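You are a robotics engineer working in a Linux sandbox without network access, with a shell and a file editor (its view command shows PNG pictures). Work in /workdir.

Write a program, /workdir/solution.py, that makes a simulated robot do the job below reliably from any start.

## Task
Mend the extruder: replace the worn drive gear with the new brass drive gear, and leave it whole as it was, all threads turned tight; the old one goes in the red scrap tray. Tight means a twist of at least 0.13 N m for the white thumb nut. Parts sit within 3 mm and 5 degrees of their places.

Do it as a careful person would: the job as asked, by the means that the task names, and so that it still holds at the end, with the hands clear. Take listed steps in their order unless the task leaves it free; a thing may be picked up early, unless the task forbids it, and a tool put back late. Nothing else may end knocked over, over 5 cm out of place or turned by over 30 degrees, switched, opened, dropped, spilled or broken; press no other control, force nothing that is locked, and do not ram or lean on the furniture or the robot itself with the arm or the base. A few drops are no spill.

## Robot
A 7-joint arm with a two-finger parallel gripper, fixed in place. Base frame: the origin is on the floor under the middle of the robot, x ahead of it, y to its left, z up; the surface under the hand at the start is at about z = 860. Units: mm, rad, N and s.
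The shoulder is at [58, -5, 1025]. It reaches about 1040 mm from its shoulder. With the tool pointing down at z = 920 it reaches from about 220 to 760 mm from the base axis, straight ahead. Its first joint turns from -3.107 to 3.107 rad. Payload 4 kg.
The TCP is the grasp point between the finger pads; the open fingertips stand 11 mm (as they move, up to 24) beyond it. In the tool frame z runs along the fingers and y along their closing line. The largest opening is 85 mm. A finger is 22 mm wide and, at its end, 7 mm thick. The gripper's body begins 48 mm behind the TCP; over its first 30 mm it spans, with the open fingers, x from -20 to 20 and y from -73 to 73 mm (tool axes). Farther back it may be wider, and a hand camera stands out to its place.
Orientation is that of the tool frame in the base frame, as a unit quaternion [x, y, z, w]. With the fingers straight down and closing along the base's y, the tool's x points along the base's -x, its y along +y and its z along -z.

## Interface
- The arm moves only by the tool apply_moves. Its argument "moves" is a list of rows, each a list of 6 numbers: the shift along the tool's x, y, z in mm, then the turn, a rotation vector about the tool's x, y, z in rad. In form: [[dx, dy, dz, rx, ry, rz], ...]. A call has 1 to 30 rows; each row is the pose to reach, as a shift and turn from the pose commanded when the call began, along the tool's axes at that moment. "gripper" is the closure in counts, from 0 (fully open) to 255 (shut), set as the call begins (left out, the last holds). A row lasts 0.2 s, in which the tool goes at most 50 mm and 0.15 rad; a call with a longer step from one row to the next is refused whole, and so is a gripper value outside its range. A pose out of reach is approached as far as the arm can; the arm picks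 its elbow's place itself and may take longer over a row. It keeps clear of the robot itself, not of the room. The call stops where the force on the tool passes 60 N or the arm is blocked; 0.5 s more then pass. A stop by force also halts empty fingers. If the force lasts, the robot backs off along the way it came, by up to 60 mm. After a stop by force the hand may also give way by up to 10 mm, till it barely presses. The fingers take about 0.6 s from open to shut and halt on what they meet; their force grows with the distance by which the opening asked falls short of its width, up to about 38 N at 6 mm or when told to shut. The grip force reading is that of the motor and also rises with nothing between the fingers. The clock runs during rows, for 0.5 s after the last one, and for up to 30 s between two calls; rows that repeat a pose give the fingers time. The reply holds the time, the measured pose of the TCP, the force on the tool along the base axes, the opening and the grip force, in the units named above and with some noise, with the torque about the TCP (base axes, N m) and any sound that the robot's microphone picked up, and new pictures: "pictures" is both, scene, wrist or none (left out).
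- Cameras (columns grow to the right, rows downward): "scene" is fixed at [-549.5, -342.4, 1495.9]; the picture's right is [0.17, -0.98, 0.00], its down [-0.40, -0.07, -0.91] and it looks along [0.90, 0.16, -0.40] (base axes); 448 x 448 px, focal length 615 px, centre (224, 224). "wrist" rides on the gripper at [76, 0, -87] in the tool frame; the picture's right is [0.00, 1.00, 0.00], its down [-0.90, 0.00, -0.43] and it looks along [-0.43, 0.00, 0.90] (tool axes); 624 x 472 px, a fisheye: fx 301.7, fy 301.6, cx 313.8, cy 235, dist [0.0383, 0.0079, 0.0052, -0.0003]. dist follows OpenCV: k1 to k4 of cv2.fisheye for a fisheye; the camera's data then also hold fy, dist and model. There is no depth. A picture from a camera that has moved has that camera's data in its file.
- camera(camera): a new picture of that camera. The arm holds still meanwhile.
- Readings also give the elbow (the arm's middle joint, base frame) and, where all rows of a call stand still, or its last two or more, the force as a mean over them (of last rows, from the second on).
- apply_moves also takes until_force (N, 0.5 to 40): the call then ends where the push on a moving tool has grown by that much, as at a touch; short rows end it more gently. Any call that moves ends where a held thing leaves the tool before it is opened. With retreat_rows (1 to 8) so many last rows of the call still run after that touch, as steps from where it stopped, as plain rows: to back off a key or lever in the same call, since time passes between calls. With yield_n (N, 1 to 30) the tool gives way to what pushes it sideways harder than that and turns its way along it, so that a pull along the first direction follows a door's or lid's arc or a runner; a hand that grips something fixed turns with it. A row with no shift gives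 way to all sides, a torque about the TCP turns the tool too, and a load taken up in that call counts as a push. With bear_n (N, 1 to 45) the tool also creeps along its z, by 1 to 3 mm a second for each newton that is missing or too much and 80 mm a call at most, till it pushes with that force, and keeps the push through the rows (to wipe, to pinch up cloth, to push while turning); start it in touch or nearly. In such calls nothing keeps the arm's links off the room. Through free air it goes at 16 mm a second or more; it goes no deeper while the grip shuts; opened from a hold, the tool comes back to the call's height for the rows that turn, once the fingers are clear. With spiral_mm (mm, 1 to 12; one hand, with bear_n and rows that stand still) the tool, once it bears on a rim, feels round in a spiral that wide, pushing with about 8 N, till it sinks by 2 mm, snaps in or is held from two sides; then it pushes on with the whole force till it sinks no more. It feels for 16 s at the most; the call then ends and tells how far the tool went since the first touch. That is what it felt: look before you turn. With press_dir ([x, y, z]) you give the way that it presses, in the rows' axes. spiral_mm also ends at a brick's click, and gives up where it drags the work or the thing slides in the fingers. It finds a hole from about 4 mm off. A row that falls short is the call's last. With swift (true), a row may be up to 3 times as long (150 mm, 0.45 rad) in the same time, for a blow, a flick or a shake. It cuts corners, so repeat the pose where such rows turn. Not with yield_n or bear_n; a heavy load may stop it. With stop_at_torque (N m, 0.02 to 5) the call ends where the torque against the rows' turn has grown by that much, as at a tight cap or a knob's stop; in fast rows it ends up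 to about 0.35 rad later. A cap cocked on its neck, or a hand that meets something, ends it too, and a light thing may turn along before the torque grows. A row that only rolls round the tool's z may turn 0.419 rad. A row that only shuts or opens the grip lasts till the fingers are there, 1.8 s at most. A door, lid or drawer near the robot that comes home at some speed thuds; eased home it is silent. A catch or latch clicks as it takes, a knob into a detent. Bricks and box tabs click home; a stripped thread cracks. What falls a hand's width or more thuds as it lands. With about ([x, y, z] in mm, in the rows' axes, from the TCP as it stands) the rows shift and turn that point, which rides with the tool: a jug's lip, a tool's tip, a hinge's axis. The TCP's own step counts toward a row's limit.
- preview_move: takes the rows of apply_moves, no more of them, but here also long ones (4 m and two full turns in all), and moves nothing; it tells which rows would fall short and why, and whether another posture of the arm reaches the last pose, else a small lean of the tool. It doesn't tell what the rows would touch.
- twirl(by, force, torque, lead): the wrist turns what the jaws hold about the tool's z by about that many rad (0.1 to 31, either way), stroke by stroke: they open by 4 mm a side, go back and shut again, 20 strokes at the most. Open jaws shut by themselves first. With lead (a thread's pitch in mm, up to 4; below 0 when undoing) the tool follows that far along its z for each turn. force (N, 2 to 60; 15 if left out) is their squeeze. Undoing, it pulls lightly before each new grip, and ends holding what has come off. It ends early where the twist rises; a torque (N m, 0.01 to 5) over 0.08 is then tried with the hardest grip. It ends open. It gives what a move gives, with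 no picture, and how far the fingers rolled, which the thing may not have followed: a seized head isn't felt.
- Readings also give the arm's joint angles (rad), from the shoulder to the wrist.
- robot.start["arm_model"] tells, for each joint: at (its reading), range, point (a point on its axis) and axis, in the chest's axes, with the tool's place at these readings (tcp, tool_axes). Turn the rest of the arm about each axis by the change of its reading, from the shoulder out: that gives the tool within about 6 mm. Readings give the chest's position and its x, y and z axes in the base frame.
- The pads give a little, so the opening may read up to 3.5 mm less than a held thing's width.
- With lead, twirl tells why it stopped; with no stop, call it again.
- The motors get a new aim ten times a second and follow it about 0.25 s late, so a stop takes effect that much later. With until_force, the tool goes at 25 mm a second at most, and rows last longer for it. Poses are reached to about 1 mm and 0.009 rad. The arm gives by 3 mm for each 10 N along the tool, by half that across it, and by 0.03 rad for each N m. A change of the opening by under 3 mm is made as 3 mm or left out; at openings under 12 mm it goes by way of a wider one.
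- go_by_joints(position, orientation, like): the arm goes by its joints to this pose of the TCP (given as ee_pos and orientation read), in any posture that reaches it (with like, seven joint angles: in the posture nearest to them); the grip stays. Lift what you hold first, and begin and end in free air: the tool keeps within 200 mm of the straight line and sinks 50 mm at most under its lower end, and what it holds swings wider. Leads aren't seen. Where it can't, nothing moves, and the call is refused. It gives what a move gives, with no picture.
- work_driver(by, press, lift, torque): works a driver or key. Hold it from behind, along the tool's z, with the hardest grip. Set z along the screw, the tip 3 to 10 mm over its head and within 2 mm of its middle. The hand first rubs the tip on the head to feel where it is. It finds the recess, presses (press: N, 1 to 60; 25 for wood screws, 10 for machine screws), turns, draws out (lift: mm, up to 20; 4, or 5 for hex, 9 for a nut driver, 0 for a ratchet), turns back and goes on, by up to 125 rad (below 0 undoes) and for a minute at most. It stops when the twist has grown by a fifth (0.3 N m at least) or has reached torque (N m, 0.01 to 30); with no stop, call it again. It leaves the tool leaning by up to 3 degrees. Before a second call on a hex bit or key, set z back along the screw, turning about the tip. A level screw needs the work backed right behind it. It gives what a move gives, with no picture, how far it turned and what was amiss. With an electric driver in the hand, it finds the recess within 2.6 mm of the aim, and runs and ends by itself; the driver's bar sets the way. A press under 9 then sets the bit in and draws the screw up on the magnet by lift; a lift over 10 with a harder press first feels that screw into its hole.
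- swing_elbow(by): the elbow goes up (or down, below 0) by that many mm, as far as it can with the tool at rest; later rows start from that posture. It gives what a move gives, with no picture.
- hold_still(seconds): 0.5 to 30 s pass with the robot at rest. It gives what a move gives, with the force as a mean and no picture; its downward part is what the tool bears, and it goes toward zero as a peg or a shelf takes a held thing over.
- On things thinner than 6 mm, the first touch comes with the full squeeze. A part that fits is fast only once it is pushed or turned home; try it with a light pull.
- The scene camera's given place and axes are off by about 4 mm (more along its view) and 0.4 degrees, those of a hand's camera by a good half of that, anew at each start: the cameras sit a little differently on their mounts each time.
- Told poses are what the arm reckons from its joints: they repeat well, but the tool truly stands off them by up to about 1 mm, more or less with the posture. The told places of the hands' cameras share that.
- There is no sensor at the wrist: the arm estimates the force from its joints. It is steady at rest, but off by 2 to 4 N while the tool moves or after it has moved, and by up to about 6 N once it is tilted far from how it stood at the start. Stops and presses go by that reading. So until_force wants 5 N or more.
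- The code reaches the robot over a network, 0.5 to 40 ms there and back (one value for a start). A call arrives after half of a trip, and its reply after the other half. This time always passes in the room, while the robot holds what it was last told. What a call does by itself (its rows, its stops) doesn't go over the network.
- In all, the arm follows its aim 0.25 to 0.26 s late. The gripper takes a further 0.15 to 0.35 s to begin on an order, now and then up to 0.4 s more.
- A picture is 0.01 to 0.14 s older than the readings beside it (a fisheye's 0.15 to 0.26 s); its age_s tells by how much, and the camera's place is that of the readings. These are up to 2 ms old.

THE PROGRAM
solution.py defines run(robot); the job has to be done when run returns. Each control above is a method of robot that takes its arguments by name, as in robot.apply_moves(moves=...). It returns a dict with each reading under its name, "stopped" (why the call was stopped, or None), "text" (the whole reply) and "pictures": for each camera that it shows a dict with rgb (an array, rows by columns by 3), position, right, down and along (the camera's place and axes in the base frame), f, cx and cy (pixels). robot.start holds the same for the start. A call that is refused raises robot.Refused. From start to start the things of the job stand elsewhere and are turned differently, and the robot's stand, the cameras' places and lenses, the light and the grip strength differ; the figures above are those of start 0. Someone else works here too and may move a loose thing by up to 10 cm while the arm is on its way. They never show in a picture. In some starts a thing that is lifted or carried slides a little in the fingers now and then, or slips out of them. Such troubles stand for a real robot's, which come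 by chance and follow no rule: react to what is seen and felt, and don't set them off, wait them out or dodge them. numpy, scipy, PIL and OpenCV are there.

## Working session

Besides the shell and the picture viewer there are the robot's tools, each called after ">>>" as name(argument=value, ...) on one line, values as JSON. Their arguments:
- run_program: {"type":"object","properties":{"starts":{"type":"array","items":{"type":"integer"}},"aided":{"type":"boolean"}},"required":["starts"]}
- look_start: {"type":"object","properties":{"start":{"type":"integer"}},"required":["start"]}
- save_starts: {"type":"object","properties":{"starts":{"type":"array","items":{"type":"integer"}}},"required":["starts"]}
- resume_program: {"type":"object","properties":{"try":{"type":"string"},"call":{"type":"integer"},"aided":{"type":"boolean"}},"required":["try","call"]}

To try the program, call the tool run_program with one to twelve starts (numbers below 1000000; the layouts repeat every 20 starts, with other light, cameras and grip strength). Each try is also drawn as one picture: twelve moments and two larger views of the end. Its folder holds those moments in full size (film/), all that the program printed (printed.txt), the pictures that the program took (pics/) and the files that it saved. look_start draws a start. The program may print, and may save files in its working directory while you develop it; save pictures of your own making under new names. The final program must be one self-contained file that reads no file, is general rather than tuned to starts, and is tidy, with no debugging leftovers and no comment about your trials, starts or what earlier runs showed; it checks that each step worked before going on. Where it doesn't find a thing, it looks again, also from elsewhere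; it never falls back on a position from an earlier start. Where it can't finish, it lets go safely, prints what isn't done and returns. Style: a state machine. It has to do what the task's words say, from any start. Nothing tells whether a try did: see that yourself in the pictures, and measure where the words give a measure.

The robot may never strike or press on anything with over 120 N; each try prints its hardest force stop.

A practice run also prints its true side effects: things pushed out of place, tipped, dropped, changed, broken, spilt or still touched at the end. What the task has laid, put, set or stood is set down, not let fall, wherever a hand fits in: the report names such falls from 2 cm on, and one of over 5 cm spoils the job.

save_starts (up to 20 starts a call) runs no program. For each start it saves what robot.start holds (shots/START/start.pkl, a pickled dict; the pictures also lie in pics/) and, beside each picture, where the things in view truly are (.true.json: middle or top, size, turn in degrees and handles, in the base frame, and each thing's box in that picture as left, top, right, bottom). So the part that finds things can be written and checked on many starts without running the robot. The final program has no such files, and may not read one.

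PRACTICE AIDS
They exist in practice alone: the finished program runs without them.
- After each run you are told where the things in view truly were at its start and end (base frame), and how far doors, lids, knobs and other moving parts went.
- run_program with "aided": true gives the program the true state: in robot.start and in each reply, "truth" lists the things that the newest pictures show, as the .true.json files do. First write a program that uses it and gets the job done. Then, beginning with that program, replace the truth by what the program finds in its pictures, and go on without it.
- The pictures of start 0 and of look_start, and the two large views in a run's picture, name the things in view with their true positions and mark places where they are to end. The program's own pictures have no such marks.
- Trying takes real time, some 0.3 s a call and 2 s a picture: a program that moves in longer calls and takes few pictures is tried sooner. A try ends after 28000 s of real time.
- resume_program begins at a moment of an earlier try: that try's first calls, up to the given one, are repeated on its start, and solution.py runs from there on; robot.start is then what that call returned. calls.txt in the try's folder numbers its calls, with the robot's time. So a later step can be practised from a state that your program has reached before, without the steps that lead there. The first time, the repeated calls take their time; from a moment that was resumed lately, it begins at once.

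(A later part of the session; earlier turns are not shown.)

```bash
cd /workdir; cat src/c_find.py
```

```text
# ---------------------------------------------------------------- finding things

def ramp(value, low, high):
    return np.clip((value - low) / (high - low), 0, 1)


def tealness(r, g, b):
    return ramp((np.minimum(g, 1.2 * b) - r) / g, 0.2, 0.45)


def matness(r, g, b):
    """Neither the bench's wood nor its blue cutting pad."""
    return (1 - ramp((r - b) / r, 0.04, 0.2) * (1 - ramp((r - g) / r, 0.28, 0.42))) * (1 - tealness(r, g, b))


def orangeness(r, g, b):
    return ramp((r - g) / r, 0.2, 0.35) * ramp((g - b) / g, 0.2, 0.4)


def redness(r, g, b):
    return ramp((r - g) / r, 0.35, 0.55) * (1 - ramp((g - b) / r, 0.12, 0.22))


def brassiness(r, g, b):
    return ramp((g - b) / g, 0.15, 0.42) * (1 - ramp((r - g) / r, 0.33, 0.45))


def whiteness(r, g, b):
    return np.log(np.minimum(np.minimum(r, g), b))


def darkness(r, g, b):
    return -np.log(np.maximum(np.maximum(r, g), b))


def tint_of(tint, colours):
    return tint(*np.moveaxis(np.maximum(colours, 0) + 4, -1, 0))


class Kind:
    """How a thing looks: its edges, its size, and a tint that is stronger on it than round it.

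    It counts as found where least_share of its edges show, and the tint on at least tinted per cent of it;
    the rest may be in glare or shade. A part is held with its top at depth under the TCP.
    """
    lean, tinted = 0.0, 20

    def __init__(self, shape, length, width, corner, height, tint, contrast, least_share=0.55, depth=0.0):
        self.shape, self.length, self.width, self.corner, self.height = shape, length, width, corner, height
        self.tint = self.mark = tint
        self.contrast, self.least_share, self.depth = contrast, least_share, depth
        self.round = length == width
        self.ways = SLIDING if self.round else TURNING
        self.cell = float(np.clip(width / 20, 1.5, 4))
        outline = rounded(length + 2, width + 2, corner + 1, 6)[0]
        self.hull = np.vstack([outline, outline - height * UP])
        self.starts = np.vstack([np.zeros(4), 4 * SLIDING, -4 * SLIDING]) if self.round else np.zeros((1, 4))

    def distance(self, points):
        return box_distance(points, self.length / 2 - self.corner, self.width / 2 - self.corner) - self.corner

    def zones(self, yaw):
        """Two masks of cells: the thing's top face, and a band round it."""
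        band = 4 * self.cell
        cells = grid_about((0, 0, 0), np.hypot(self.length, self.width) / 2 + band, self.cell)
        distance = self.distance(turned(cells, -yaw))
        bore = self.round & (distance < 4 - self.corner)
        return (distance < -0.5) & ~bore, (distance > 1) & (distance < band)

    def salience(self, views, pose):
        """How much stronger the tint is on the thing than round it."""
        on, about = (np.vstack(c) for c in zip(*(view.colours_about(outward(pose, self.hull)) for view in views)))
        if min(len(on), len(about)) < 30:
            return 0.0
        return np.percentile(tint_of(self.tint, on), 100 - self.tinted) - np.percentile(tint_of(self.tint, about), 60)

    def measure(self, views, guess, least_share=0.5):
        """The exact pose of such a thing at about a pose, or None, and its share."""
        pose, share = best_fit(views, self.shape, guess + self.starts, self.ways)
        return (pose, share) if share > least_share and self.salience(views, pose) > self.contrast else (None, 0.0)

    def gauge(self, view, pose, heights, shape=None):
        """The pose of such a thing that is about one of these heights over a pose, and its share."""
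        ways = np.vstack([[0, 0, 1, 0], [*view.axes[0, :2], 0, 0], self.ways[2:]])
        return best_fit([view], shape or self.shape, pose + np.outer(heights, [0, 0, 1, 0]), ways)

    def guesses(self, views, centre, reach, allowed=None, count=1):
        """Poses at the height of centre where the thing's mark has its outline, best first."""
        tops = grid_about(centre, reach, self.cell)
        points = tops - self.height / 2 * UP
        shown = np.array([view.shows(points) for view in views], np.float32)
        seen = shown.max(0)
        tints = np.array([tint_of(self.mark, view.colours(points)) for view in views])
        tint = np.sum(shown * tints, 0) / np.maximum(shown.sum(0), 1)
        best, best_yaw = np.full(seen.shape, -9.0), np.zeros(seen.shape)
        for yaw in [0.0] if self.round else np.arange(0, np.pi, 5 * self.cell / max(self.length, self.width)):
            means = []
            for zone in self.zones(yaw):
                kernel = zone.astype(np.float32) / zone.sum()
                share = cv2.filter2D(seen, -1, kernel, borderType=cv2.BORDER_CONSTANT)
                total = cv2.filter2D(tint.astype(np.float32), -1, kernel, borderType=cv2.BORDER_CONSTANT)
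                means.append(np.where(share > 0.55, total / np.maximum(share, 0.1), np.nan))
            score = np.nan_to_num(means[0] - means[1], nan=-9.0)
            best_yaw[score > best] = yaw
            best = np.maximum(best, score)
        peaks = (best == ndimage.maximum_filter(best, int(0.6 * self.width / self.cell))) & (best > self.contrast / 2)
        poses = np.c_[tops[peaks], best_yaw[peaks]][np.argsort(-best[peaks])]
        return list(poses[allowed(poses[:, :3])] if allowed else poses)[:count]

    def find(self, views, near, reach, allowed):
        """The pose of such a thing within reach of a pose, at its height and turned most like it, and its share."""
        peaks = self.guesses(views, near, reach + max(self.length, self.width), allowed, 30)
        guesses = [near] if allowed(near[None, :3])[0] else []
        guesses += [peak for peak in peaks if self.salience(views, peak) > 0.7 * self.contrast][:3 if self.lean else 5]
        found = [self.measure(views, guess, self.least_share) for guess in guesses]
        found = [(pose, share) for pose, share in found if share and allowed(pose[None, :3])[0]]
        if not found:
            return None, 0.0
        pose, share = max(found, key=lambda f: f[1] - apart(f[0], near) / 300)
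        if not self.lean:
            pose[3] = near[3] + wrap(pose[3] - near[3], np.pi)
        return pose, share


class Fallen(Kind):
    """How a round part looks that has fallen over. It is held by its middle, with the fingers off the floor."""

    def __init__(self, drum, length, width, tint, least_share=0.6, mark=None, tinted=20):
        depth = max(drum.middle[2] + 18.5, 26 - drum.height)
        super().__init__(drum, length, width, min(length, width) / 2, drum.height, tint, 0.5, least_share, depth)
        self.lean, self.hull, self.mark, self.tinted = drum.lean, drum.hull, mark or tint, tinted
        if not self.round:
            self.starts = np.outer(np.arange(8) * np.pi / 4, [0, 0, 0, 1])

    def salience(self, views, pose):
        in_full_view = any(view.shows(outward(pose, self.hull)).mean() > 0.85 for view in views)
        return super().salience(views, pose) if in_full_view else 0.0


MAT = Kind(MAT_SHAPE, 548, 168, 4, 0, matness, 0.9)
TRAY = Kind(TRAY_SHAPE, 90, 75, 2, 24, redness, 0.5)
PLATE = Kind(PLATE_SHAPE, 94, 46, 6, 8, orangeness, 0.5)
COVER = Kind(COVER_SHAPE, 94, 34, 9, 8, tealness, 0.35, depth=16.0)
NUT = Kind(NUT_SHAPE, 23, 23, 11.5, 13, whiteness, 0.15, least_share=0.74, depth=14.5)
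BRASS_GEAR = Kind(GEAR_SHAPE, 20, 20, 10, 16, brassiness, 0.2, least_share=0.68, depth=11.0)
WORN_GEAR = Kind(GEAR_SHAPE, 20, 20, 10, 16, darkness, 0.2, least_share=0.7, depth=11.5)
FALLEN_NUTS = [Fallen(Drum(degrees, 3.3, (11.6, -4, 4), (7, -9, -4)), length, 23, whiteness)
               for degrees, length in ((27, 22), (47, 19), (90, 10), (180, 23))]
FALLEN_BRASS_GEAR = Fallen(Drum(90, 3.1, (9.6, -7.7, 7.7)), 16, 20, brassiness, least_share=0.45, tinted=65)
# On its side, the worn gear is spotted by the bright groove round its middle.
FALLEN_WORN_GEAR = Fallen(Drum(90, 3.1, (9.8, -8, 8), (9.9, -2, 2)), 6, 20, darkness, mark=whiteness)
```

```bash
cd /workdir; cat src/d_arm.py src/e_1scene.py
```

```text
# ---------------------------------------------------------------- the arm

SHOULDER = np.array([60.0, 0.0, 1025.0])
WRIST_BACK = 310.0


class Trouble(Exception):
    """A step didn't work."""


class Unclear(Trouble):
    """The held part doesn't look as it should."""


class Dropped(Trouble):
    """The held part has left the fingers."""


def hand_turn(yaw, tilt=0.0):
    return Rotation.from_euler("ZY", [yaw, tilt]) * FINGERS_DOWN


def counts(opening):
    return int(round(np.interp(opening, [0, 18.1, 27.9, 45.1, 65.1, 85.3], [255, 200, 170, 120, 60, 0])))


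def at_height(point, z):
    return np.array([point[0], point[1], z], float)


def spare_reach(place):
    """How much farther out the arm could hold the TCP, with the fingers down."""
    offset = np.asarray(place)[..., :3] - SHOULDER
    return np.sqrt(730.0 ** 2 - (offset[..., 2] + WRIST_BACK) ** 2) - np.hypot(offset[..., 0], offset[..., 1])


def azimuth(place):
    return np.arctan2(place[..., 1] - SHOULDER[1], place[..., 0] - SHOULDER[0])


def within_reach(place):
    return place[:3] + min(spare_reach(place), 0) * heading(azimuth(place))


def wrist_angle(yaw, place):
    """How far a yaw of the hand at a place is from the middle of the wrist's range."""
    return wrap(yaw - azimuth(place) + np.pi)


class Arm:
    """Works with the fingers down, or tilted toward its yaw; its camera is on the opposite side."""

    def __init__(self, robot):
        self.robot = robot
        self.gains, self.mount = np.ones(3), np.zeros(6)
        self.held_width = None
        self.read(robot.start)

    def read(self, reply):
        self.place = np.array(reply["ee_pos"], float)
        self.turn = Rotation.from_quat(reply["orientation"])
        self.yaw, self.tilt, _ = (self.turn * FINGERS_DOWN.inv()).as_euler("ZYX").tolist()
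        self.pose = np.r_[self.place, self.yaw]
        self.opening = float(reply["grip_width"])
        self.twist = float(reply["ft_torque"][2])
        self.wrist = float(reply["joint angles"][6])
        if self.held_width and self.opening < self.held_width - 6:
            self.held_width = None
            raise Dropped("it slipped out of the fingers")
        return reply

    def send(self, rows, **options):
        """Run rows; true if something stopped them."""
        rows = [[float(value) for value in row] for row in rows]
        return bool(self.read(self.robot.apply_moves(moves=rows, **options))["stopped"])

    def row(self, place, yaw, tilt):
        back = self.turn.inv()
        return np.r_[back.apply(place - self.place), (back * hand_turn(yaw, tilt)).as_rotvec()]

    def roll_to(self, yaw, place):
        """The roll that leads to a yaw at a place without passing the wrist's limit."""
        short = wrap(yaw - self.yaw)
        wanted = wrist_angle(yaw, place) - self.wrist
        return short + 2 * np.pi * round((wanted - short) / (2 * np.pi))

    def path(self, place, yaw, tilt):
        """Poses along the straight way to a pose, a row apart."""
        roll = 0.0 if yaw is None else self.roll_to(yaw, place)
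        count = int(np.ceil(max(np.linalg.norm(place - self.place) / 35, np.hypot(roll, tilt - self.tilt) / 0.13, 1)))
        return np.linspace([*self.pose, self.tilt], [*place, self.yaw + roll, tilt], count + 1)[1:]

    def go(self, place, yaw=None, tilt=0.0, **options):
        """A straight move through free air."""
        place = np.array(place[:3], float)
        path = self.path(place, yaw, tilt)
        for done in range(0, len(path), 30):
            if self.send([self.row(p[:3], p[3], p[4]) for p in path[done:done + 30]], **options):
                raise Trouble("the arm was stopped on its way")
        if np.linalg.norm(self.place - place) > 5 or abs(wrap(self.yaw - path[-1, 3])) + abs(self.tilt - tilt) > 0.1:
            raise Trouble("the arm fell short of its aim")

    def settle(self, place, yaw, tilt=0.0):
        """Go to a pose and take out most of what the joints' friction leaves."""
        self.go(place, yaw, tilt)
        for _ in range(3):
            if apart(self.place, place) < 0.45 and abs(wrap(self.yaw - yaw)) < 0.01:
                break
            self.send([0.6 * self.row(place[:3], yaw, tilt)])

    def shift(self, places, **options):
        """Go through these places without turning."""
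        return self.send([np.r_[self.turn.inv().apply(place - self.place), 0, 0, 0] for place in places], **options)

    def rise_to(self, z):
        if z > self.place[2] + 1:
            places = np.linspace(self.place, at_height(self.place, z), int((z - self.place[2]) / 25) + 2)
            self.shift([within_reach(place) for place in places[1:]])
        if self.place[2] < z - 5:
            raise Trouble("the arm can't rise here")

    def feel_to(self, z, force=6.0):
        """Creep up or down to a height, or till something resists; true if something did."""
        for _ in range(3):
            before = self.place[2]
            count = int(np.clip(np.ceil(abs(z - before) / 1.8), 1, 30))
            if not self.shift(np.linspace(self.place, at_height(self.place, z), count + 1)[1:], until_force=force):
                return False
            if abs(self.place[2] - before) < 1.5 or abs(self.place[2] - z) < 6:
                break
        return True

    def roll(self, angles, **options):
        """Turn clockwise, as seen from above, through these angles."""
        return self.send([[0, 0, 0, 0, 0, angle] for angle in angles], **options)

    def open(self, opening):
        self.held_width = None
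        self.send([np.zeros(6)], gripper=counts(opening))

    def grip(self, width):
        self.send([np.zeros(6)], gripper=255)
        if abs(self.opening - width) > 2.5:
            raise Trouble("the fingers didn't close on it")
        self.held_width = width

    def twirl(self, **options):
        self.held_width = None
        return self.read(self.robot.twirl(**options))

    def swing_to(self, place, yaw):
        """Go by the joints, into a posture with the elbow up and the wrist free to turn."""
        like = [azimuth(place), 0.2, 0.0, 1.3, 0.0, 1.6, wrist_angle(yaw, place)]
        self.read(self.robot.go_by_joints(position=place.tolist(), like=[float(q) for q in like],
                                          orientation=hand_turn(yaw).as_quat().tolist()))

    def look(self):
        self.read(self.robot.hold_still(seconds=0.5))
        picture = self.robot.camera(camera="wrist")["pictures"]["wrist"]
        return View(picture, self.gains, self.mount, self.place, self.turn, self.opening)


# ---------------------------------------------------------------- what stands where

class Part:
    """A part of the extruder; of the kinds that it can look like, the first is the upright one."""

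    def __init__(self, name, kinds, seat_x, seat_top, mounted=True):
        self.name, self.kinds, self.kind = name, kinds, kinds[0]
        self.seat_x, self.seat_top = seat_x, seat_top
        self.opening = self.kind.width + 13
        self.mounted, self.raised = mounted, 0.0
        self.pose = self.last_seen = None
        self.finished = False

    @property
    def depth(self):
        return self.kind.depth

    def lose(self, last_seen):
        self.mounted, self.pose, self.last_seen, self.kind = False, None, last_seen, self.kinds[0]


def underside(boxes):
    """Points that cover level boxes, each given as x from, x to, half its width in y, z."""
    return np.array([(x, y, z) for x0, x1, half, z in boxes
                     for x in np.linspace(x0, x1, int((x1 - x0) / 9) + 2)
                     for y in np.linspace(-half, half, int(2 * half / 9) + 2)])


def hand_underside(opening):
    half = opening / 2
    return underside([(-11, 11, half + 9, -fingertip(opening)), (-14, 14, half + 24, -8), (-20, 20, half + 34, 18),
                      (-22, 22, 70, 44), (-40, 40, 45, 76), (-105, -40, 45, 68)])


def load_underside(part):
    kind = part.kind
    return underside([(-kind.length / 2, kind.length / 2, kind.width / 2, -part.depth - kind.height)])


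def line_of_sight(part):
    """Points that must be free for the hand's camera to see the held part."""
    near, half = -part.kind.length / 2, part.kind.width / 2
    return np.linspace([(near, y, -part.depth) for y in (-half, 0, half)], [(-76, 0, 87)] * 3, 10)[2:].reshape(-1, 3)


class Scene:
    """The kit as last seen. The board's y points away from the robot, to the leaflet."""

    def __init__(self):
        self.board = self.body = self.tray = None
        self.clutter = np.zeros((0, 2))
        self.nuts = [Part("first thumb nut", [NUT, *FALLEN_NUTS], -STUD_X, NUT_TOP),
                     Part("second thumb nut", [NUT, *FALLEN_NUTS], STUD_X, NUT_TOP)]
        self.cover = Part("cover", [COVER], 0.0, COVER_TOP)
        self.worn = Part("worn gear", [WORN_GEAR, FALLEN_WORN_GEAR], 0.0, GEAR_TOP)
        self.brass = Part("brass gear", [BRASS_GEAR, FALLEN_BRASS_GEAR], 0.0, GEAR_TOP, mounted=False)
        self.parts = [*self.nuts, self.cover, self.worn, self.brass]

    def due(self):
        """The next part that has to get to its place."""
        return next((part for part in (self.worn, self.brass, self.cover, *self.nuts) if not part.finished), None)

    def on_body(self, x, z, y=0.0):
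        return np.r_[at_height(outward(self.body, [x, y, 0]), z), self.body[3]]

    def on_board(self, x, y, z):
        return np.r_[at_height(outward(self.board, [x, y, 0]), z), self.board[3]]

    def seat(self, part):
        return self.on_body(part.seat_x, part.seat_top)

    def measure_body(self, view):
        """The extruder's pose by the edges of its plate, and their share."""
        if self.cover.mounted:
            view = view.without(outward(self.seat(self.cover), COVER.hull))
        return fit([view], PLATE_SHAPE, self.body)

    def over_board(self, points, margin=0.0):
        return MAT.distance(inward(self.board, points)) < margin

    def near_board(self, points):
        return self.over_board(points, 45)

    def blocks(self, without=None):
        """What stands on the bench, as boxes: pose of the top face, half length, half width."""
        yield self.board, 280, 90
        yield self.on_body(0, BASE_TOP), 60, 42
        yield self.on_body(0, PLATE_TOP), 47, 23
        yield self.on_body(0, GEAR_TOP + 3), 9, 58
        yield self.on_body(0, GEAR_TOP + 2), 24, 11
        if self.cover.mounted:
            yield self.seat(self.cover), 47, 17
        for nut in self.nuts:
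            half = 11.5 if nut.mounted else 5
            yield self.seat(nut), half, half
        if self.tray is not None:
            yield self.tray - [0, 0, TRAY_RIM - TRAY_FLOOR, 0], 45, 37.5
            for side in (-1, 1):
                yield np.r_[outward(self.tray, [side * 43.5, 0, 0]), self.tray[3]], 1.5, 37.5
                yield np.r_[outward(self.tray, [0, side * 36, 0]), self.tray[3]], 45, 1.5
        for part in self.parts:
            if part.pose is not None and part is not without:
                yield part.pose, part.kind.length / 2, part.kind.width / 2

    def ground(self, points, margin=0.0, without=None):
        """The height of the highest thing within a margin of each point."""
        behind = inward(self.board, points)[..., 1] + margin - 105
        height = BENCH + np.clip(2.3 * behind, 0, 245)
        for pose, half_x, half_y in self.blocks(without):
            near = box_distance(inward(pose, points), half_x, half_y) < margin
            height = np.where(near, np.maximum(height, pose[2]), height)
        return height

    def lowest(self, places, yaw, points, margin, without=None):
        """The lowest TCP, over each place, at which these points of the hand touch nothing."""
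        spread = np.asarray(places)[..., None, :3] + turned(points, yaw)
        cluttered = np.isfinite(cKDTree(self.clutter).query(spread[..., :2], distance_upper_bound=margin / 2 + 3)[0])
        heights = np.maximum(self.ground(spread, margin, without), cluttered * (MAT_TOP + 10))
        return np.max(heights - points[:, 2], axis=-1)

    def note_clutter(self, views):
        """Note where none of the views shows bare mat, though no part is known to stand there."""
        points = grid_about(self.board, 290, 3)
        points = points[self.over_board(points, -3) & (self.ground(points, 4) == MAT_TOP)][None]
        bare = np.zeros(points.shape[1], bool)
        for view in views:
            rgb, shown = view.colours(points)[0] + 4, view.shows(points)[0]
            if shown.sum() > 100:
                ratio = rgb / np.median(rgb[shown], axis=0)
                bare |= shown & (np.ptp(ratio, axis=1) < 0.2 * ratio.max(1)) & (ratio.min(1) < 1.35)
        self.clutter = points[0, ~bare, :2]

    def free_place(self, part, points, turns, reachable):
        """A pose of the hand near the extruder at which the lowest of its points is on bare mat, and all have room."""
        z = MAT_TOP - points[:, 2].min()
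        low = points[z + points[:, 2] < MAT_TOP + 1]
        places = grid_about(at_height(self.board, z), 290, 8).reshape(-1, 3)
        places = places[self.over_board(places, -20) & (spare_reach(places + 80 * UP) > 5)]
        costs = np.linalg.norm(places - at_height(self.body, z), axis=1)
        for other in self.parts:
            if other.pose is not None and other is not part:
                costs += 3 * np.maximum(45 - other.kind.distance(inward(other.pose, places)), 0)
        for margin in (12, 8, 5):
            choices = []
            for rank, yaw in enumerate(self.board[3] + np.radians(turns)):
                free = self.over_board(places[:, None] + turned(low, yaw), 8 - margin).all(1) & reachable(places, yaw)
                free[free] = self.lowest(places[free], yaw, points, margin, part) < z + 0.1
                choices += [(cost + 50 * rank, *place, yaw) for cost, place in zip(costs[free], places[free])]
            if choices:
                return np.array(min(choices)[1:])
        raise Trouble("there is no free place on the mat")

    def parking_place(self, part):
        points = np.vstack([load_underside(part), hand_underside(part.opening), line_of_sight(part)])
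        return self.free_place(part, points, (0, -90, 90, 180),
                               lambda places, yaw: np.abs(wrist_angle(yaw, places)) < 2.7)

    def tilting_place(self, part, tilt):
        """A place where the hand can tilt away from the leaflet, with its wrist clear of the shoulder."""
        hand = np.vstack([hand_underside(part.opening), underside([(38, 46, 46, z) for z in range(130, 340, 25)])])
        points = np.vstack([tilted(hand, tilt), tilted(hand, tilt / 2) + 20 * UP, hand + 20 * UP])

        def reachable(places, yaw):
            wrists = places + turned(tilted(WRIST_BACK * UP, tilt), yaw)
            return (self.over_board(places, -35) & (np.linalg.norm(wrists - SHOULDER, axis=1) > 280)
                    & (np.abs(wrist_angle(yaw, places)) < 2.1))

        return self.free_place(part, points, (-90, -60, -120, -30, -150), reachable)

    def grasp_yaw(self, part):
        """The first of the yaws that fit a loose part at which the open hand has room, else the best."""
        place = part.pose[:3] + part.depth * UP
        hand = hand_underside(part.opening)
        step = 60 if part.kind is BRASS_GEAR else 30 if part.kind.round else 180
        yaws = part.pose[3] + np.radians(sorted(range(step - 180, 181, step), key=abs))
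        yaws = yaws[np.abs(wrist_angle(yaws, place)) < 2.8]
        for points, margin in ((np.vstack([hand, line_of_sight(part)]), 5), (hand, 5), (hand, 2), (hand, -1)):
            for yaw in yaws:
                if self.lowest(place, yaw, points, margin, part) < place[2] + 0.5:
                    return yaw
        return min(yaws, key=lambda yaw: self.lowest(place, yaw, hand, -1, part))

    def find_loose(self, part, views, near, reach):
        """Note where the part is, on whatever level face, and which way up; true if it was found."""
        twins = [p for p in self.parts if p is not part and p.kinds[0].shape is part.kinds[0].shape]
        taken = [self.seat(p) if p.mounted else p.last_seen if p.pose is None else p.pose for p in twins]

        def allowed(tops):
            free = self.near_board(tops) & (np.abs(self.ground(tops, 0, part) - floor) < 0.5)
            for pose in taken:
                free &= np.linalg.norm(tops - pose[:3], axis=-1) > 15
            rays = np.array([np.linspace(tops, view.place, 30) for view in views])
            return free & (self.ground(rays, 0, part) < rays[..., 2]).all(1).any(0)

        part.pose, part.kind, best = None, part.kinds[0], 0.0
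        for kind, floor in product(part.kinds, (MAT_TOP, BENCH, TRAY_FLOOR, BASE_TOP, PLATE_TOP, COVER_TOP)):
            # A fallen nut's faint edges would also fit the room's floor, beyond the rim of the bench.
            if best < 0.8 and not (kind in FALLEN_NUTS and floor == BENCH):
                pose, share = kind.find(views, np.r_[near[:2], floor + kind.height, near[3]], reach, allowed)
                score = share - 0.04 * (kind.lean > 0) - 0.04 * (floor != MAT_TOP)
                if score > best:
                    part.pose, part.kind, best = pose, kind, score
        return part.pose is not None
```

```bash
cd /workdir; cat src/e_2job.py
```

```text
# ---------------------------------------------------------------- the job

State = Enum("State", "SURVEY CALIBRATE CHOOSE UNSCREW LIFT_OFF PARK SCRAP SEARCH PICK_UP TURN_UP "
                      "PUT_ON SCREW_DOWN TIGHTEN RECOVER INSPECT GIVE_UP END")

CRUISE = NUT_TOP + 40
PITCH = 1.0
STEEPEST = np.radians(72)
TIGHT = 0.13
TWIST_AIM = 0.2
TRIES = 8


class Job:
    """The state machine: each state is the method of its name, and returns the next state."""

    def __init__(self, robot):
        self.robot, self.arm, self.scene = robot, Arm(robot), Scene()
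        self.surveys = []
        self.calibrated = self.inspected = False
        self.part = None
        self.grasp = None
        self.visits = Counter()

    def run(self):
        state = State.SURVEY
        while state is not State.END:
            state = self.step(state)
        self.report()

    def step(self, state):
        self.visits[state, self.part] += 1
        if self.visits[state, self.part] > (4 * TRIES if state in (State.CHOOSE, State.RECOVER) else TRIES):
            state = State.GIVE_UP
        try:
            return getattr(self, state.name.lower())()
        except (Trouble, self.robot.Refused) as trouble:
            print(f"{state.name}, {self.part.name if self.part else 'kit'}: {trouble}")
            if isinstance(trouble, Dropped):
                self.part.lose(self.arm.pose)
            return State.END if state is State.GIVE_UP else State.RECOVER

    def tries(self, state):
        return self.visits[state, self.part]

    # ---- moving and looking

    def fly(self, pose, z=CRUISE, opening=None):
        """Over everything to a height above a pose, or as near to that as the arm reaches."""
        arm = self.arm
        goal = within_reach(at_height(pose, max(z, CRUISE)))
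        if apart(arm.place, pose) > 8 or abs(wrap(arm.yaw - pose[3])) > 0.1:
            arm.rise_to(CRUISE)
            arm.go(goal, pose[3], **({} if opening is None else {"gripper": counts(opening)}))
        elif opening is not None and abs(arm.opening - opening) > 3:
            arm.open(opening)
        if abs(arm.place[2] - z) > 2:
            arm.go(within_reach(at_height(pose, z)), pose[3])

    def carry(self, pose):
        """Take the held part to above a pose of the hand, low wherever nothing is in the way."""
        arm, part = self.arm, self.part
        points = np.vstack([hand_underside(part.opening), load_underside(part)])
        low = TRAY_RIM + 14 + part.kind.height + part.depth
        high = NUT_TOP + 13 + part.kind.height + part.depth
        start, first, roll = arm.place, arm.yaw, arm.roll_to(pose[3], pose[:3])
        count = int(max(apart(start, pose) / 8, abs(roll) / 0.08)) + 1
        path = np.linspace(np.r_[start, first], np.r_[pose[:3], first + roll], count + 1)
        needed = np.array([self.scene.lowest(p[:3], p[3], points, 14, part) + 12 for p in path])
        blocked = np.flatnonzero(needed > low)
        legs = [(count, low)]
        if len(blocked):
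            legs = [(blocked[0] - 1, low), (min(blocked[-1] + 1, count), max(high, needed.max())), (count, low)]
        reached = -1
        for end, z in legs:
            if end > max(reached, 0) or (end == count > reached):
                if z > arm.place[2]:
                    arm.rise_to(z)
                elif z < arm.place[2] - 10:
                    arm.go(at_height(arm.place, z))
                arm.go(at_height(path[end], z), path[end][3])
                reached = end

    def held_pose(self):
        return np.r_[outward(self.arm.pose, self.grasp[:3]), self.arm.yaw + self.grasp[3]]

    def note_grasp(self, pose):
        self.grasp = np.r_[inward(self.arm.pose, pose[:3]), wrap(pose[3] - self.arm.yaw)]

    def past_load(self, view):
        return view.without(outward(self.held_pose(), self.part.kind.hull)) if self.arm.held_width else view

    def regauge(self):
        """See how far the held part has slid down in the fingers; gives the view, with the part left out."""
        view = self.arm.look()
        pose, share = self.part.kind.gauge(view, self.held_pose(), (0, -4, -8))
        if share < 0.38 or apart(pose, self.held_pose()) > 2:
            raise Unclear("it has shifted in the fingers")
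        self.note_grasp(pose)
        return self.past_load(view)

    def locate_extruder(self):
        """Measure the extruder's pose by its plate, from above; look wider if it isn't there."""
        scene = self.scene
        ahead = 70 if self.arm.held_width and self.part is scene.cover else 20
        for z, aside in ((CRUISE, 0), (CRUISE + 60, 0), (CRUISE, 0), (CRUISE + 90, -50), (CRUISE, 0), (CRUISE, 0)):
            self.fly(scene.on_body(ahead, z, aside), z, None if self.arm.held_width else 46)
            view = self.past_load(self.arm.look())
            pose, share = scene.measure_body(view)
            if share > 0.6:
                moved, scene.body = apart(pose, scene.body), pose
                if z == CRUISE and moved < 10:
                    return view
                continue
            kind, top = (COVER, COVER_TOP) if scene.cover.mounted else (PLATE, PLATE_TOP)
            for guess in kind.guesses([view], scene.on_body(0, top), 200, scene.over_board):
                scene.body = np.r_[at_height(guess, PLATE_TOP), pose[3] + wrap(guess[3] - pose[3], np.pi)]
        raise Trouble("the extruder isn't to be seen")

    def seen_mounted(self):
        """Look from close by whether the part is on its stud or shaft, and note how far over its seat."""
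        scene, part = self.scene, self.part
        # The end of the shaft hides the edge of a gear's bore.
        shape = GEAR_RIM if part.kind.shape is GEAR_SHAPE else part.kind.shape
        for z in (NUT_TOP + 34 if part.kind is NUT else NUT_TOP + 24, CRUISE + 10):
            self.fly(scene.seat(part), z, part.opening)
            view = self.arm.look()
            body, share = scene.measure_body(view)
            if share > 0.6:
                scene.body = body
            pose, share = part.kind.gauge(view, scene.seat(part), (0, 5, 10, 17), shape)
            if share > 0.5 and apart(pose, scene.seat(part)) < 2.5:
                part.mounted, part.raised = True, pose[2] - part.seat_top
                return True
        part.lose(scene.seat(part))
        return False

    def check_seated(self, slack=2.2):
        if not self.seen_mounted():
            raise Trouble("it isn't at its seat")
        if abs(self.part.raised) > slack:
            raise Trouble(f"it stands {self.part.raised:.1f} mm over its seat")

    def close_on(self, pose, yaw, clear=0.0):
        """Come down round the part at a pose, by feel from over it or from a height that is clear, and grip it."""
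        arm, part = self.arm, self.part
        z = pose[2] + part.depth
        arm.settle(at_height(pose, max(pose[2] + 28, clear)), yaw)
        if arm.feel_to(z) and arm.place[2] > z + 2.5:
            raise Trouble("the fingers met something on the way down")
        arm.grip(part.kind.width)
        self.note_grasp(pose)
        self.grasp[1] = 0.0

    def take_mounted(self):
        """Grip the part on its stud or shaft, at the height at which it was last seen."""
        pose = self.scene.seat(self.part) + [0, 0, max(self.part.raised, 0.0), 0]
        self.fly(pose, self.arm.place[2], self.part.opening)
        self.close_on(pose, pose[3])

    def take_nut(self):
        self.locate_extruder()
        self.check_seated(slack=12)
        self.take_mounted()

    def wind(self, way, **options):
        """Twirl the gripped nut down (way 1) or up (-1) its stud, level with it; gives why that ended."""
        arm, seat = self.arm, self.scene.seat(self.part)
        z, lowest = arm.place[2], seat[2] + self.part.depth
        for _ in range(5):
            reply = arm.twirl(by=31 * way, lead=PITCH * way, **options)
            if reply["stopped"]:
                return reply["stopped"]
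            z = np.clip(z - PITCH * reply["fingers rolled"] / (2 * np.pi), lowest, lowest + 6)
            arm.go(at_height(arm.place, z))
        return "the thread has no end"

    def draw_off(self, z):
        """Lift the held part off its stud or shaft, without taking the extruder along."""
        if self.arm.feel_to(z, force=8.0) and self.arm.place[2] < z - 4:
            self.arm.open(self.part.opening)
            raise Trouble("it doesn't come off")
        self.part.mounted = self.part.finished = False

    def set_down(self, floor):
        """Lower the held part till it stands on a level face, and let go."""
        arm, part = self.arm, self.part
        top = floor + part.kind.height
        if arm.feel_to(top - self.grasp[2] - 4) and self.held_pose()[2] > top + 5:
            with suppress(Unclear):
                self.regauge()
            if self.held_pose()[2] > top + 7:
                self.scene.clutter = np.vstack([self.scene.clutter, arm.place[:2]])
                raise Trouble("something is in the way under it")
        part.lose(np.r_[at_height(self.held_pose(), top), self.held_pose()[3]])
        arm.open(part.kind.width + 10)
        arm.rise_to(top + 45)
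        for ahead, z in ((0, top + 45), (60, CRUISE)):
            self.fly(arm.pose + np.r_[ahead * heading(arm.yaw), 0], z)
            if self.scene.find_loose(part, [arm.look()], part.last_seen, 10):
                return
        raise Trouble("it isn't where it was set down")

    # ---- the states

    def survey(self):
        """Find the board, and on it the extruder."""
        arm, scene = self.arm, self.scene
        arm.mount, views = np.zeros(6), []
        for bearing in np.radians([-22, -45, 5]):
            arm.rise_to(1200)
            arm.swing_to(at_height(SHOULDER + 450 * heading(bearing), 1200), bearing - 2.0)
            if not views:
                arm.gains = arm.gains * arm.look().balance()
            views.append(arm.look())
            for guess in MAT.guesses(views, at_height(arm.place, MAT_TOP), 480):
                away = np.cos(guess[3] + np.pi / 2 - azimuth(guess)) > 0
                scene.board = fit(views, MAT_SHAPE, guess + [0, 0, 0, 0 if away else np.pi])[0]
                self.surveys = views[:]
                for x in (220, 40, -140):
                    arm.go(within_reach(scene.on_board(x, -20, 1110)), scene.board[3])
                    self.surveys.append(arm.look())
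                centre = scene.on_board(0, 0, COVER_TOP - COVER.height / 2)
                for cover in COVER.guesses(self.surveys[-2:], centre, 330, scene.over_board):
                    yaw = scene.board[3] + wrap(cover[3] - scene.board[3], np.pi)
                    scene.body = np.r_[at_height(cover, PLATE_TOP), yaw]
                    return State.CALIBRATE
        raise Trouble("the kit isn't to be seen")

    def calibrate(self):
        """Learn how the camera sits on the hand, then place the rest of the kit."""
        arm, scene = self.arm, self.scene
        self.fly(scene.on_body(0, 0), CRUISE + 55)
        views = [arm.look()]
        scene.body = fit(views, PLATE_SHAPE, scene.body, first_reach=12)[0]
        middle = azimuth(scene.body) + np.pi
        for yaw in (scene.body[3], middle + 2.3, middle + 0.8, middle - 0.8, middle - 2.3):
            arm.go(at_height(scene.body, CRUISE), yaw)
            views.append(arm.look())
        mount, body, share = solve_mount(self.surveys[-3:] + views, scene.body)
        if share < 0.5 or np.mean(Match(views[1], PLATE_SHAPE, body, 2).agrees(body)) < 0.45:
            raise Trouble("the extruder doesn't look as it should")
        arm.mount, scene.body = mount, body
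        for view in self.surveys:
            view.correct(mount)
        for board in MAT.guesses(self.surveys, scene.board, 400):
            board[3] = scene.board[3] + wrap(board[3] - scene.board[3], np.pi)
            scene.board = fit(self.surveys, MAT_SHAPE, board)[0]
        views = self.surveys[-3:]
        scene.tray = TRAY.find(views, scene.on_board(0, 0, TRAY_RIM), 300, scene.near_board)[0]
        if scene.tray is None or not scene.find_loose(scene.brass, views, scene.board, 300):
            raise Trouble("the tray or the brass gear isn't to be seen")
        scene.note_clutter(self.surveys)
        self.calibrated = True
        return State.CHOOSE

    def next_part(self):
        """First what has gone astray, then what covers the next part to be dealt with, then that part."""
        scene = self.scene
        for part in scene.parts:
            astray = part.pose is None or part.pose[2] > PLATE_TOP or part.kind.lean
            if astray and not part.mounted and not part.finished:
                return part
        due = scene.due()
        if due is None or due.kind is NUT:
            return due
        return next((part for part in (*scene.nuts, scene.cover) if part.mounted), due)

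    def destination(self):
        """Where the held part goes: it is parked unless all that comes before it is done."""
        if self.part is self.scene.worn:
            return State.SCRAP
        if self.part.kind.lean:
            return State.TURN_UP
        return State.PUT_ON if self.part is self.scene.due() else State.PARK

    def choose(self):
        self.part = part = self.next_part()
        if part is None:
            return State.INSPECT
        if not part.mounted:
            return State.SEARCH if part.pose is None else State.PICK_UP
        if part.kind is NUT:
            once_more = part is self.scene.due() and self.tries(State.SCREW_DOWN) % 2 == 1
            return State.SCREW_DOWN if once_more else State.UNSCREW
        return State.LIFT_OFF

    def unscrew(self):
        nut = self.part
        self.take_nut()
        if nut.raised > 4:
            # A nut that merely sits on its stud binds unless its thread is started first.
            self.arm.twirl(by=2 * np.pi, force=20, torque=TWIST_AIM, lead=PITCH)
        outcome = self.wind(-1, force=20 if self.tries(State.UNSCREW) == 1 else 35)
        if "come off" not in outcome:
            raise Trouble(outcome)
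        self.arm.grip(nut.kind.width)
        self.draw_off(STUD_TOP + 7 + nut.kind.height + nut.depth)
        return self.destination()

    def lift_off(self):
        scene, part = self.scene, self.part
        view = self.locate_extruder()
        if part is scene.worn:
            rings = [outward(scene.on_body(side * IDLER_X, GEAR_TOP - 5), ring(6.8)[0]) for side in (-1, 1)]
            red, green, _ = np.median(view.colours(rings), axis=1).T + 4
            greyness = green / red
            if np.ptp(greyness) < 0.15:
                raise Trouble("it can't be told from the red idler")
            scene.worn.seat_x = scene.brass.seat_x = SHAFT_X if greyness[1] > greyness[0] else -SHAFT_X
        self.take_mounted()
        self.draw_off((STUD_TOP if part is scene.cover else GEAR_TOP + 2) + 4 + part.kind.height + part.depth)
        return self.destination()

    def park(self):
        pose = self.scene.parking_place(self.part)
        self.carry(pose)
        self.set_down(MAT_TOP)
        return State.CHOOSE

    def scrap(self):
        scene = self.scene
        for z in (TRAY_RIM + 60, CRUISE + 60, TRAY_RIM + 60, CRUISE + 100, TRAY_RIM + 60):
            self.carry(scene.tray)
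            self.arm.go(within_reach(at_height(scene.tray, z)))
            tray = TRAY.find([self.past_load(self.arm.look())], scene.tray, 130, scene.near_board)[0]
            if tray is not None:
                moved, scene.tray = apart(tray, scene.tray), tray
                if moved < 6:
                    self.arm.go(at_height(tray, TRAY_RIM + 30), tray[3])
                    self.set_down(TRAY_FLOOR)
                    self.part.finished = True
                    return State.CHOOSE
        raise Trouble("the tray isn't to be seen")

    def search(self):
        """Look for a part on its seat and where it was lost, then all along the board."""
        scene, part = self.scene, self.part
        if apart(part.last_seen, scene.seat(part)) < 15 and self.seen_mounted():
            return State.CHOOSE
        x, y, _ = inward(scene.board, part.last_seen[:3])
        lookouts = [(x + 25, y, CRUISE, 0), (x - 25, y, CRUISE + 50, np.pi)]
        along = sorted(product((-170, -20, 130, 280), (-50, 40)), key=lambda place: apart(place, (x, y)))
        lookouts += [(*place, CRUISE + 60, 0) for place in along]
        for x, y, z, turn in np.roll(lookouts, 1 - self.tries(State.SEARCH), axis=0):
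            lookout = scene.on_board(x, np.clip(y, -90, 60), z) + [0, 0, 0, turn]
            self.fly(lookout, z, 70)
            if scene.find_loose(part, [self.arm.look()], np.r_[lookout[:3], part.last_seen[3]], 160):
                return State.CHOOSE
        raise Trouble("it isn't to be seen")

    def clear_over(self, yaw):
        """The lowest height over the loose part to which the open hand may go without feeling its way."""
        part = self.part
        return self.scene.lowest(part.pose[:3], yaw, hand_underside(part.opening), 10, part) + 6

    def look_closely(self):
        """Measure a loose part's pose from where the hand will take it, else from higher up; true if seen."""
        scene, part = self.scene, self.part
        expected, yaw = part.pose, scene.grasp_yaw(part)
        low = max(expected[2] + 32, self.clear_over(yaw))
        for ahead, z in ((0, low), (60, CRUISE)):
            self.fly(np.r_[expected[:3] + ahead * heading(yaw), yaw], z, part.opening)
            view = self.arm.look()
            if scene.find_loose(part, [view], expected, 30 + 1.5 * ahead):
                if part.kind is BRASS_GEAR:
                    part.pose[3] = scene.body[3] + wrap(hexagon_yaw(view, part.pose) - scene.body[3], np.pi / 3)
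                elif part.kind is FALLEN_BRASS_GEAR:
                    part.pose[3] = tooth_yaw(view, part.pose)
                elif part.kind.round:
                    part.pose[3] = scene.board[3]
                return True
        part.lose(expected)
        return False

    def pick_up(self):
        arm, part = self.arm, self.part
        for _ in range(4):
            expected, kind = part.pose, part.kind
            if not self.look_closely():
                return State.SEARCH
            if apart(part.pose, expected) < 8 and part.kind is kind:
                break
        if apart(part.pose, expected) >= 8:
            raise Trouble("it is seen somewhere else each time")
        yaw = self.scene.grasp_yaw(part)
        if abs(wrap(yaw - arm.yaw)) > 0.6 or apart(part.pose, arm.place) > 8:
            self.fly(np.r_[part.pose[:3], yaw], CRUISE)
        self.close_on(part.pose, yaw, self.clear_over(yaw))
        part.pose = None
        if not part.kind.lean:
            view = arm.look()
            pose = part.kind.measure([view], self.held_pose())[0]
            if pose is not None:
                self.note_grasp(pose)
            if part.kind is BRASS_GEAR:
                self.grasp[3] = wrap(hexagon_yaw(view, self.held_pose()) - arm.yaw, np.pi / 3)
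            elif part.kind is NUT:
                self.grasp[3] = 0.0
        return self.destination()

    def turn_up(self):
        """Put a fallen part on the mat with the hand tilted, so that it stands up, or more nearly so."""
        arm, part = self.arm, self.part
        hub_behind = part in self.scene.nuts and not part.kind.round and abs(self.grasp[3]) > np.pi / 2
        tilt = 0.0 if hub_behind else min(part.kind.lean, STEEPEST)
        pose = self.scene.tilting_place(part, tilt)
        self.carry(pose)
        arm.go(at_height(pose, max(arm.place[2], pose[2] + 40)), pose[3], tilt)
        arm.feel_to(pose[2] - 3)
        part.lose(pose)
        arm.open(part.opening)
        arm.rise_to(CRUISE)
        arm.go(arm.place)
        return State.SEARCH

    def aim(self):
        """The pose of the hand at which the held part is in its seat."""
        seat = self.scene.seat(self.part)
        yaw = seat[3] - self.grasp[3]
        return np.r_[seat[:3] - turned(self.grasp[:3], yaw), yaw]

    def put_on(self):
        arm, scene, part = self.arm, self.scene, self.part
        entry = (GEAR_TOP + 2 if part is scene.brass else STUD_TOP) + part.kind.height - part.seat_top
        home = entry - 4.7 if part.kind is NUT else 0.0
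        self.carry(self.aim())
        for attempt in range(3):
            arm.go(self.aim() + [0, 0, entry + 13, 0], self.aim()[3])
            body, share = scene.measure_body(self.regauge())
            if attempt or share < 0.55 or apart(outward(body, [part.seat_x, 0, 0]), scene.seat(part)) > 1.2:
                self.locate_extruder()
                self.fly(self.aim(), self.aim()[2] + entry + 13)
                self.regauge()
            aim = self.aim()
            arm.settle(aim + [0, 0, entry + 3, 0], aim[3])
            arm.feel_to(aim[2] + home - 3)
            if arm.place[2] > aim[2] + home + 2:
                arm.send([np.zeros(6)] * 2, bear_n=8, spiral_mm=2 + attempt)
            if arm.place[2] > aim[2] + home + 2 and part is scene.brass:
                arm.roll(np.radians([2, 4, 6, 3, 0, -3, -6, -3, 0]), bear_n=8)
            if arm.place[2] < aim[2] + home + 2:
                break
            arm.feel_to(aim[2] + entry + 8, force=8.0)
        else:
            raise Trouble("it doesn't go on")
        part.mounted = True
        if part.kind is NUT:
            return State.SCREW_DOWN
        arm.open(part.opening)
        self.check_seated()
        part.finished = True
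        return State.CHOOSE

    def screw_down(self):
        arm, nut = self.arm, self.part
        if not arm.held_width:
            self.take_nut()
        self.wind(1, force=20, torque=TWIST_AIM)
        arm.open(nut.opening)
        arm.rise_to(CRUISE)
        self.locate_extruder()
        self.check_seated()
        return State.TIGHTEN

    def tighten(self):
        """Turn on in small steps, and measure the twist by how much it falls as the fingers let go."""
        arm, nut = self.arm, self.part
        self.close_on(self.scene.seat(nut), arm.yaw)
        twists = []
        for _ in range(5):
            readings = []
            for _ in range(6):
                arm.roll([0.035])
                readings.append(arm.twist)
            arm.open(nut.opening)
            twists.append(np.mean(readings[2:]) - arm.twist)
            if len(twists) > 1 and np.mean(twists[-3:]) > TIGHT + 0.04:
                break
            arm.grip(nut.kind.width)
        arm.open(nut.opening)
        arm.rise_to(CRUISE)
        twist = np.mean(twists[-3:])
        if twist < TIGHT:
            raise Trouble(f"it resists with only {twist:.2f} N m")
        print(f"{nut.name}: tight at {twist:.2f} N m")
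        nut.finished = True
        return State.CHOOSE

    def recover(self):
        """Get the hand free: a held part goes on the mat, and all is looked at anew."""
        if not self.calibrated:
            return State.SURVEY
        if self.arm.held_width:
            return State.PARK
        self.arm.open(max(self.arm.opening, self.part.opening if self.part else 40))
        self.arm.rise_to(CRUISE)
        self.arm.go(self.arm.place)
        for part in self.scene.parts:
            if part.pose is not None and not part.finished:
                part.lose(part.pose)
        return State.CHOOSE

    def inspect(self):
        """With both nuts down at their seats, the cover and the gear are home under them."""
        scene = self.scene
        self.locate_extruder()
        for self.part in scene.nuts:
            self.part.finished = False
            self.check_seated()
            self.part.finished = True
        self.fly(scene.on_body(0, 0), CRUISE + 70)
        self.inspected = True
        return State.END

    def give_up(self):
        arm = self.arm
        if arm.held_width:
            try:
                self.park()
            except Trouble:
                if arm.held_width:
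                    arm.feel_to(BENCH + self.part.kind.height + self.part.depth)
        arm.open(max(arm.opening, 40))
        arm.rise_to(CRUISE)
        return State.END

    def report(self):
        scene = self.scene
        aims = [(scene.worn, "in the scrap tray"), (scene.brass, "on the shaft"), (scene.cover, "back on")]
        aims += [(nut, "back on and tight") for nut in scene.nuts]
        for part, aim in aims:
            if not part.finished:
                print(f"Not done: the {part.name} isn't {aim}.")
        print("The extruder is mended." if self.inspected else "Gave up before the job was done.")


def run(robot):
    Job(robot).run()
```

```bash
cd /workdir; cat dev.py; echo ------; cat p12.py; echo ------; cat tl.py dbg.py mk.sh ed.py; grep -n "" runs/030_start1008/calls.txt | sed -n '270,330p' | cut -c1-220
```

```text
def P(p): return None if p is None else np.r_[p[:3],np.degrees(p[3])].round(1)
_fit=fit
def fit(views,shape,pose,*a,**k):
    p,q=_fit(views,shape,pose,*a,**k)
    if sys._getframe(1).f_code.co_name not in ('<genexpr>',): log('   fit',sys._getframe(1).f_code.co_name,P(pose),'->',P(p),round(q,2))
    return p,q
_bf=best_fit
def best_fit(views,shape,starts,ways):
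    p,q=_bf(views,shape,starts,ways)
    if q>0.5 or sys._getframe(1).f_code.co_name=='gauge': log('   bfit',sys._getframe(1).f_code.co_name,'lean%d'%np.degrees(getattr(shape,'lean',0)),P(starts[0]),'->',P(p),round(q,2))
    return p,q
_print=print
def print(*a):
    log('PRINT',*a)
    _print(*a)
class DevJob(Job):
    def step(s,state):
        log('STATE',state.name,s.part.name if s.part else '','t',s.robot.last['t'],'call',s.robot.n,'grasp',P(s.grasp),'pose',P(s.part.pose) if s.part else '','body',P(s.scene.body))
        d=dict(s.__dict__); d.pop('robot'); a=dict(d.pop('arm').__dict__); a.pop('robot')
        if state is State.CHOOSE and s.surveys: s.surveys=[]; d['surveys']=[]
        if not s.surveys:
            pickle.dump(freeze(s,state),open('state_%03d.pkl'%s.robot.n,'wb'))
        return super().step(state)
    def seen_mounted(s):
        h=super().seen_mounted(); log('   height',s.part.name,s.part.raised if h else 99); return h
    def look_closely(s):
        h=super().look_closely(); log('   close',s.part.name,P(s.part.pose),'lean',np.degrees(s.part.kind.lean)); s.robot.tr(s.part.name.split()[-1] if 'nut' in s.part.name else s.part.name.split()[0]); return h
def freeze(s,state):
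    sc=s.scene
    return dict(state=state.name,mount=s.arm.mount,gains=s.arm.gains,held=s.arm.held_width,grasp=s.grasp,part=sc.parts.index(s.part) if s.part else None,
      scene={k:getattr(sc,k) for k in('board','body','tray','clutter')},parts=[{k:v for k,v in p.__dict__.items() if k in('seat_x','mounted','pose','finished','last_seen','raised')} for p in sc.parts],kinds=[p.kinds.index(p.kind) for p in sc.parts])
def thaw(s,d):
    s.arm.mount=np.array(d['mount']); s.arm.gains=np.array(d.get('gains',np.ones(3))); s.arm.held_width=d['held']; s.grasp=d['grasp']; s.calibrated=True
    s.scene.__dict__.update(d['scene'])
    for p,x in zip(s.scene.parts,d['parts']): p.__dict__.update(x)
    for p,k in zip(s.scene.parts,d['kinds']): p.kind=p.kinds[k]
    s.part=None if d['part'] is None else s.scene.parts[d['part']]
    return State[d['state']]
RESUME=None
STOP=None
CAP=1500
def run(robot):
    r=Proxy(robot); j=DevJob(r); r.mount=lambda:j.arm.mount; r.gains=lambda:j.arm.gains
    state=thaw(j,pickle.loads(RESUME)) if RESUME else State.SURVEY
    while state is not State.END:
        if (STOP and STOP(j,state)) or r.last['t']>CAP or r.n>900: log('CUT'); return
        state=j.step(state)
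    j.report()
------

class Inject(DevJob):
    plan=None
    def setup(s):
        k=int(round(s.scene.body[0]+s.scene.body[1]))%2
        s.plan={'first thumb nut':['flip','t45','flip'] if k else ['drop','flip','t45'],'brass gear':['t0','t0'],
                'cover':['drop'],'worn gear':['drop','t0'],'second thumb nut':[]}
        log('PLAN',s.plan)
    def next_part(s):
        n=s.scene.nuts[0]
        if s.plan and s.plan[n.name] and not n.mounted: return n
        return super().next_part()
    def destination(s):
        if s.plan is None: s.setup()
        d=super().destination(); todo=s.plan[s.part.name]; arm,part=s.arm,s.part
        if todo and (not part.kind.lean or (todo[0]=='flip2')):
            what=todo.pop(0); log('INJECT',part.name,what); s.visits.clear()
            if what=='drop':
                arm.send([np.zeros(6)],gripper=counts(part.kind.width+6)); arm.send([np.zeros(6)],gripper=255)
                log('NOT DROPPED'); return d
            tilt=np.radians(72); drop=0 if 'flip' in what else int(what[1:])
            pose=s.scene.tilting_place(part,tilt); s.carry(pose)
            arm.go(at_height(pose,max(arm.place[2],pose[2]+45)),pose[3],tilt)
            log(s.robot.last['joint angles'])
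            arm.feel_to(pose[2]+drop-(3 if drop==0 else 0))
            part.lose(pose); arm.open(part.opening); arm.rise_to(CRUISE); arm.go(arm.place)
            if what=='flip': todo.insert(0,'flip2')
            return State.SEARCH
        return d
    def look_closely(s):
        h=super().look_closely()
        if h and s.plan and s.plan[s.part.name][:1]==['flip2']:
            if abs(s.part.kind.lean-np.pi/2)<.1: s.part.pose[3]+=np.pi
            else: s.plan[s.part.name].pop(0)
        return h
def run(robot):
    r=Proxy(robot); j=Inject(r); r.mount=lambda:j.arm.mount
    state=State.SURVEY
    while state is not State.END:
        if j.scene.brass.finished or r.last['t']>1400 or r.n>700: log('CUT'); return
        state=j.step(state)
    j.report()
------
from lib import *
from dbg import *
import pickle,glob
np.set_printoptions(precision=2,suppress=True,linewidth=200)
def L(f,mount=None,gains=None):
    x=pickle.load(open(f,'rb')); 
    v=View(x,x.get('gains',np.ones(3)) if gains is None else gains,x.get('mount',np.zeros(6)) if mount is None else mount,np.array(x['ee_pos']),Rotation.from_quat(x['orientation']),x['grip_width'] if x['grip_width'] is not None else 85.); v.truth=x['truth']; return v
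def T(v,name):
    return [np.array([*t['centre'][:2],t['foot_top_z'][1],np.radians(t['yaw'])]) for t in v.truth if t['name']==name]
def pics(d): return sorted(glob.glob(d+'/[0-9][0-9][0-9].pkl'))
def P(p): return np.r_[p[:3],np.degrees(p[3])].round(1)
def over(v,shape,p,half=100,s=2):
    m=Match(v,shape,p,2)
    import copy
    u=copy.copy(v); u.rgb=v.rgb*(0.6+0.4*v.clear[...,None])+40*(1-v.clear[...,None])
    return zoom(u,p[:3],half,s,[(v.project(outward(p,m.points)),(0,0,255)),(m.found[m.weight>.25],(255,255,0))])
import numpy as np,cv2
from PIL import Image
def zoom(v,c,half=36,s=5,pts=(),gain=1):
    u=np.round(v.project(c)).astype(int)
    im=cv2.copyMakeBorder(np.clip(v.rgb*gain,0,255).astype(np.uint8),200,200,200,200,0)[u[1]-half+200:u[1]+half+200,u[0]-half+200:u[0]+half+200]
    im=cv2.resize(im,None,fx=s,fy=s,interpolation=cv2.INTER_CUBIC)
    for P,col in pts:
        for p in np.reshape(P,(-1,2)):
            q=((p-(u-half)+0.5)*s-0.5)
            cv2.circle(im,tuple(int(round(x)) for x in q),1,col,-1)
    return im
def grid(ims,cols,out='v/a.png'):
    ims=list(ims); ims+= [ims[0]*0]*(-len(ims)%cols)
    Image.fromarray(np.vstack([np.hstack(ims[i:i+cols]) for i in range(0,len(ims),cols)]).astype(np.uint8)).save(out)
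#!/bin/bash
# usage: mk.sh probe.py
cd /workdir
cat src/a_head.py src/b_vision.py $(ls src/c_*.py 2>/dev/null) src/d_arm.py $(ls src/e_*.py 2>/dev/null) > lib.py
if [ -n "$1" ]; then cat lib.py src/z_dev.py $1 > solution.py; else cp lib.py solution.py; fi
python3 -c "import ast;ast.parse(open('solution.py').read())"
def sub(p,a,b):
    s=open(p).read(); assert s.count(a)>=1,(p,a); open(p,'w').write(s.replace(a,b))
def between(p,a,b,new):
    s=open(p).read(); i=s.index(a); j=s.index(b,i); open(p,'w').write(s[:i]+new+s[j:])
H,V,C,A,S,J=['src/'+x for x in('a_head.py','b_vision.py','c_find.py','d_arm.py','e_1scene.py','e_2job.py')]
270:270 803.3 s camera
271:271 807.3 s apply_moves
272:272 808.4 s hold_still
273:273 808.4 s camera
274:274 813.1 s apply_moves
275:275 814.1 s hold_still
276:276 814.2 s camera
277:277 818.4 s apply_moves
278:278 819.4 s hold_still
279:279 819.4 s camera
280:280 825.0 s apply_moves
281:281 826.0 s hold_still
282:282 826.1 s camera
283:283 835.0 s apply_moves
284:284 836.0 s hold_still
285:285 836.0 s camera
286:286 844.9 s apply_moves
287:287 846.0 s hold_still
288:288 846.0 s camera
289:289 850.0 s apply_moves
290:290 850.8 s apply_moves
291:291 851.9 s apply_moves
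292:292 852.9 s hold_still
293:293 853.0 s camera
294:294 855.0 s apply_moves
295:295 856.1 s hold_still
296:296 856.1 s camera
297:297 858.8 s apply_moves
298:298 859.9 s hold_still
299:299 859.9 s camera
300:300 864.2 s apply_moves
301:301 865.2 s hold_still
302:302 865.2 s camera
303:303 870.4 s apply_moves
304:304 871.2 s apply_moves
305:305 872.2 s hold_still
306:306 872.2 s camera
307:307 874.7 s apply_moves
308:308 875.6 s apply_moves
309:309 876.7 s hold_still
310:310 876.7 s camera
311:311 881.0 s apply_moves
312:312 882.0 s hold_still
313:313 882.1 s camera
314:314 887.8 s apply_moves
315:315 888.8 s hold_still
316:316 888.9 s camera
317:317 893.5 s apply_moves
318:318 894.5 s hold_still
319:319 894.6 s camera
320:320 899.5 s apply_moves
321:321 900.6 s hold_still
322:322 900.6 s camera
323:323 905.0 s apply_moves
324:324 906.0 s hold_still
325:325 906.0 s camera
326:326 911.6 s apply_moves
327:327 912.6 s hold_still
328:328 912.7 s camera
329:329 921.3 s apply_moves
330:330 922.3 s hold_still
```

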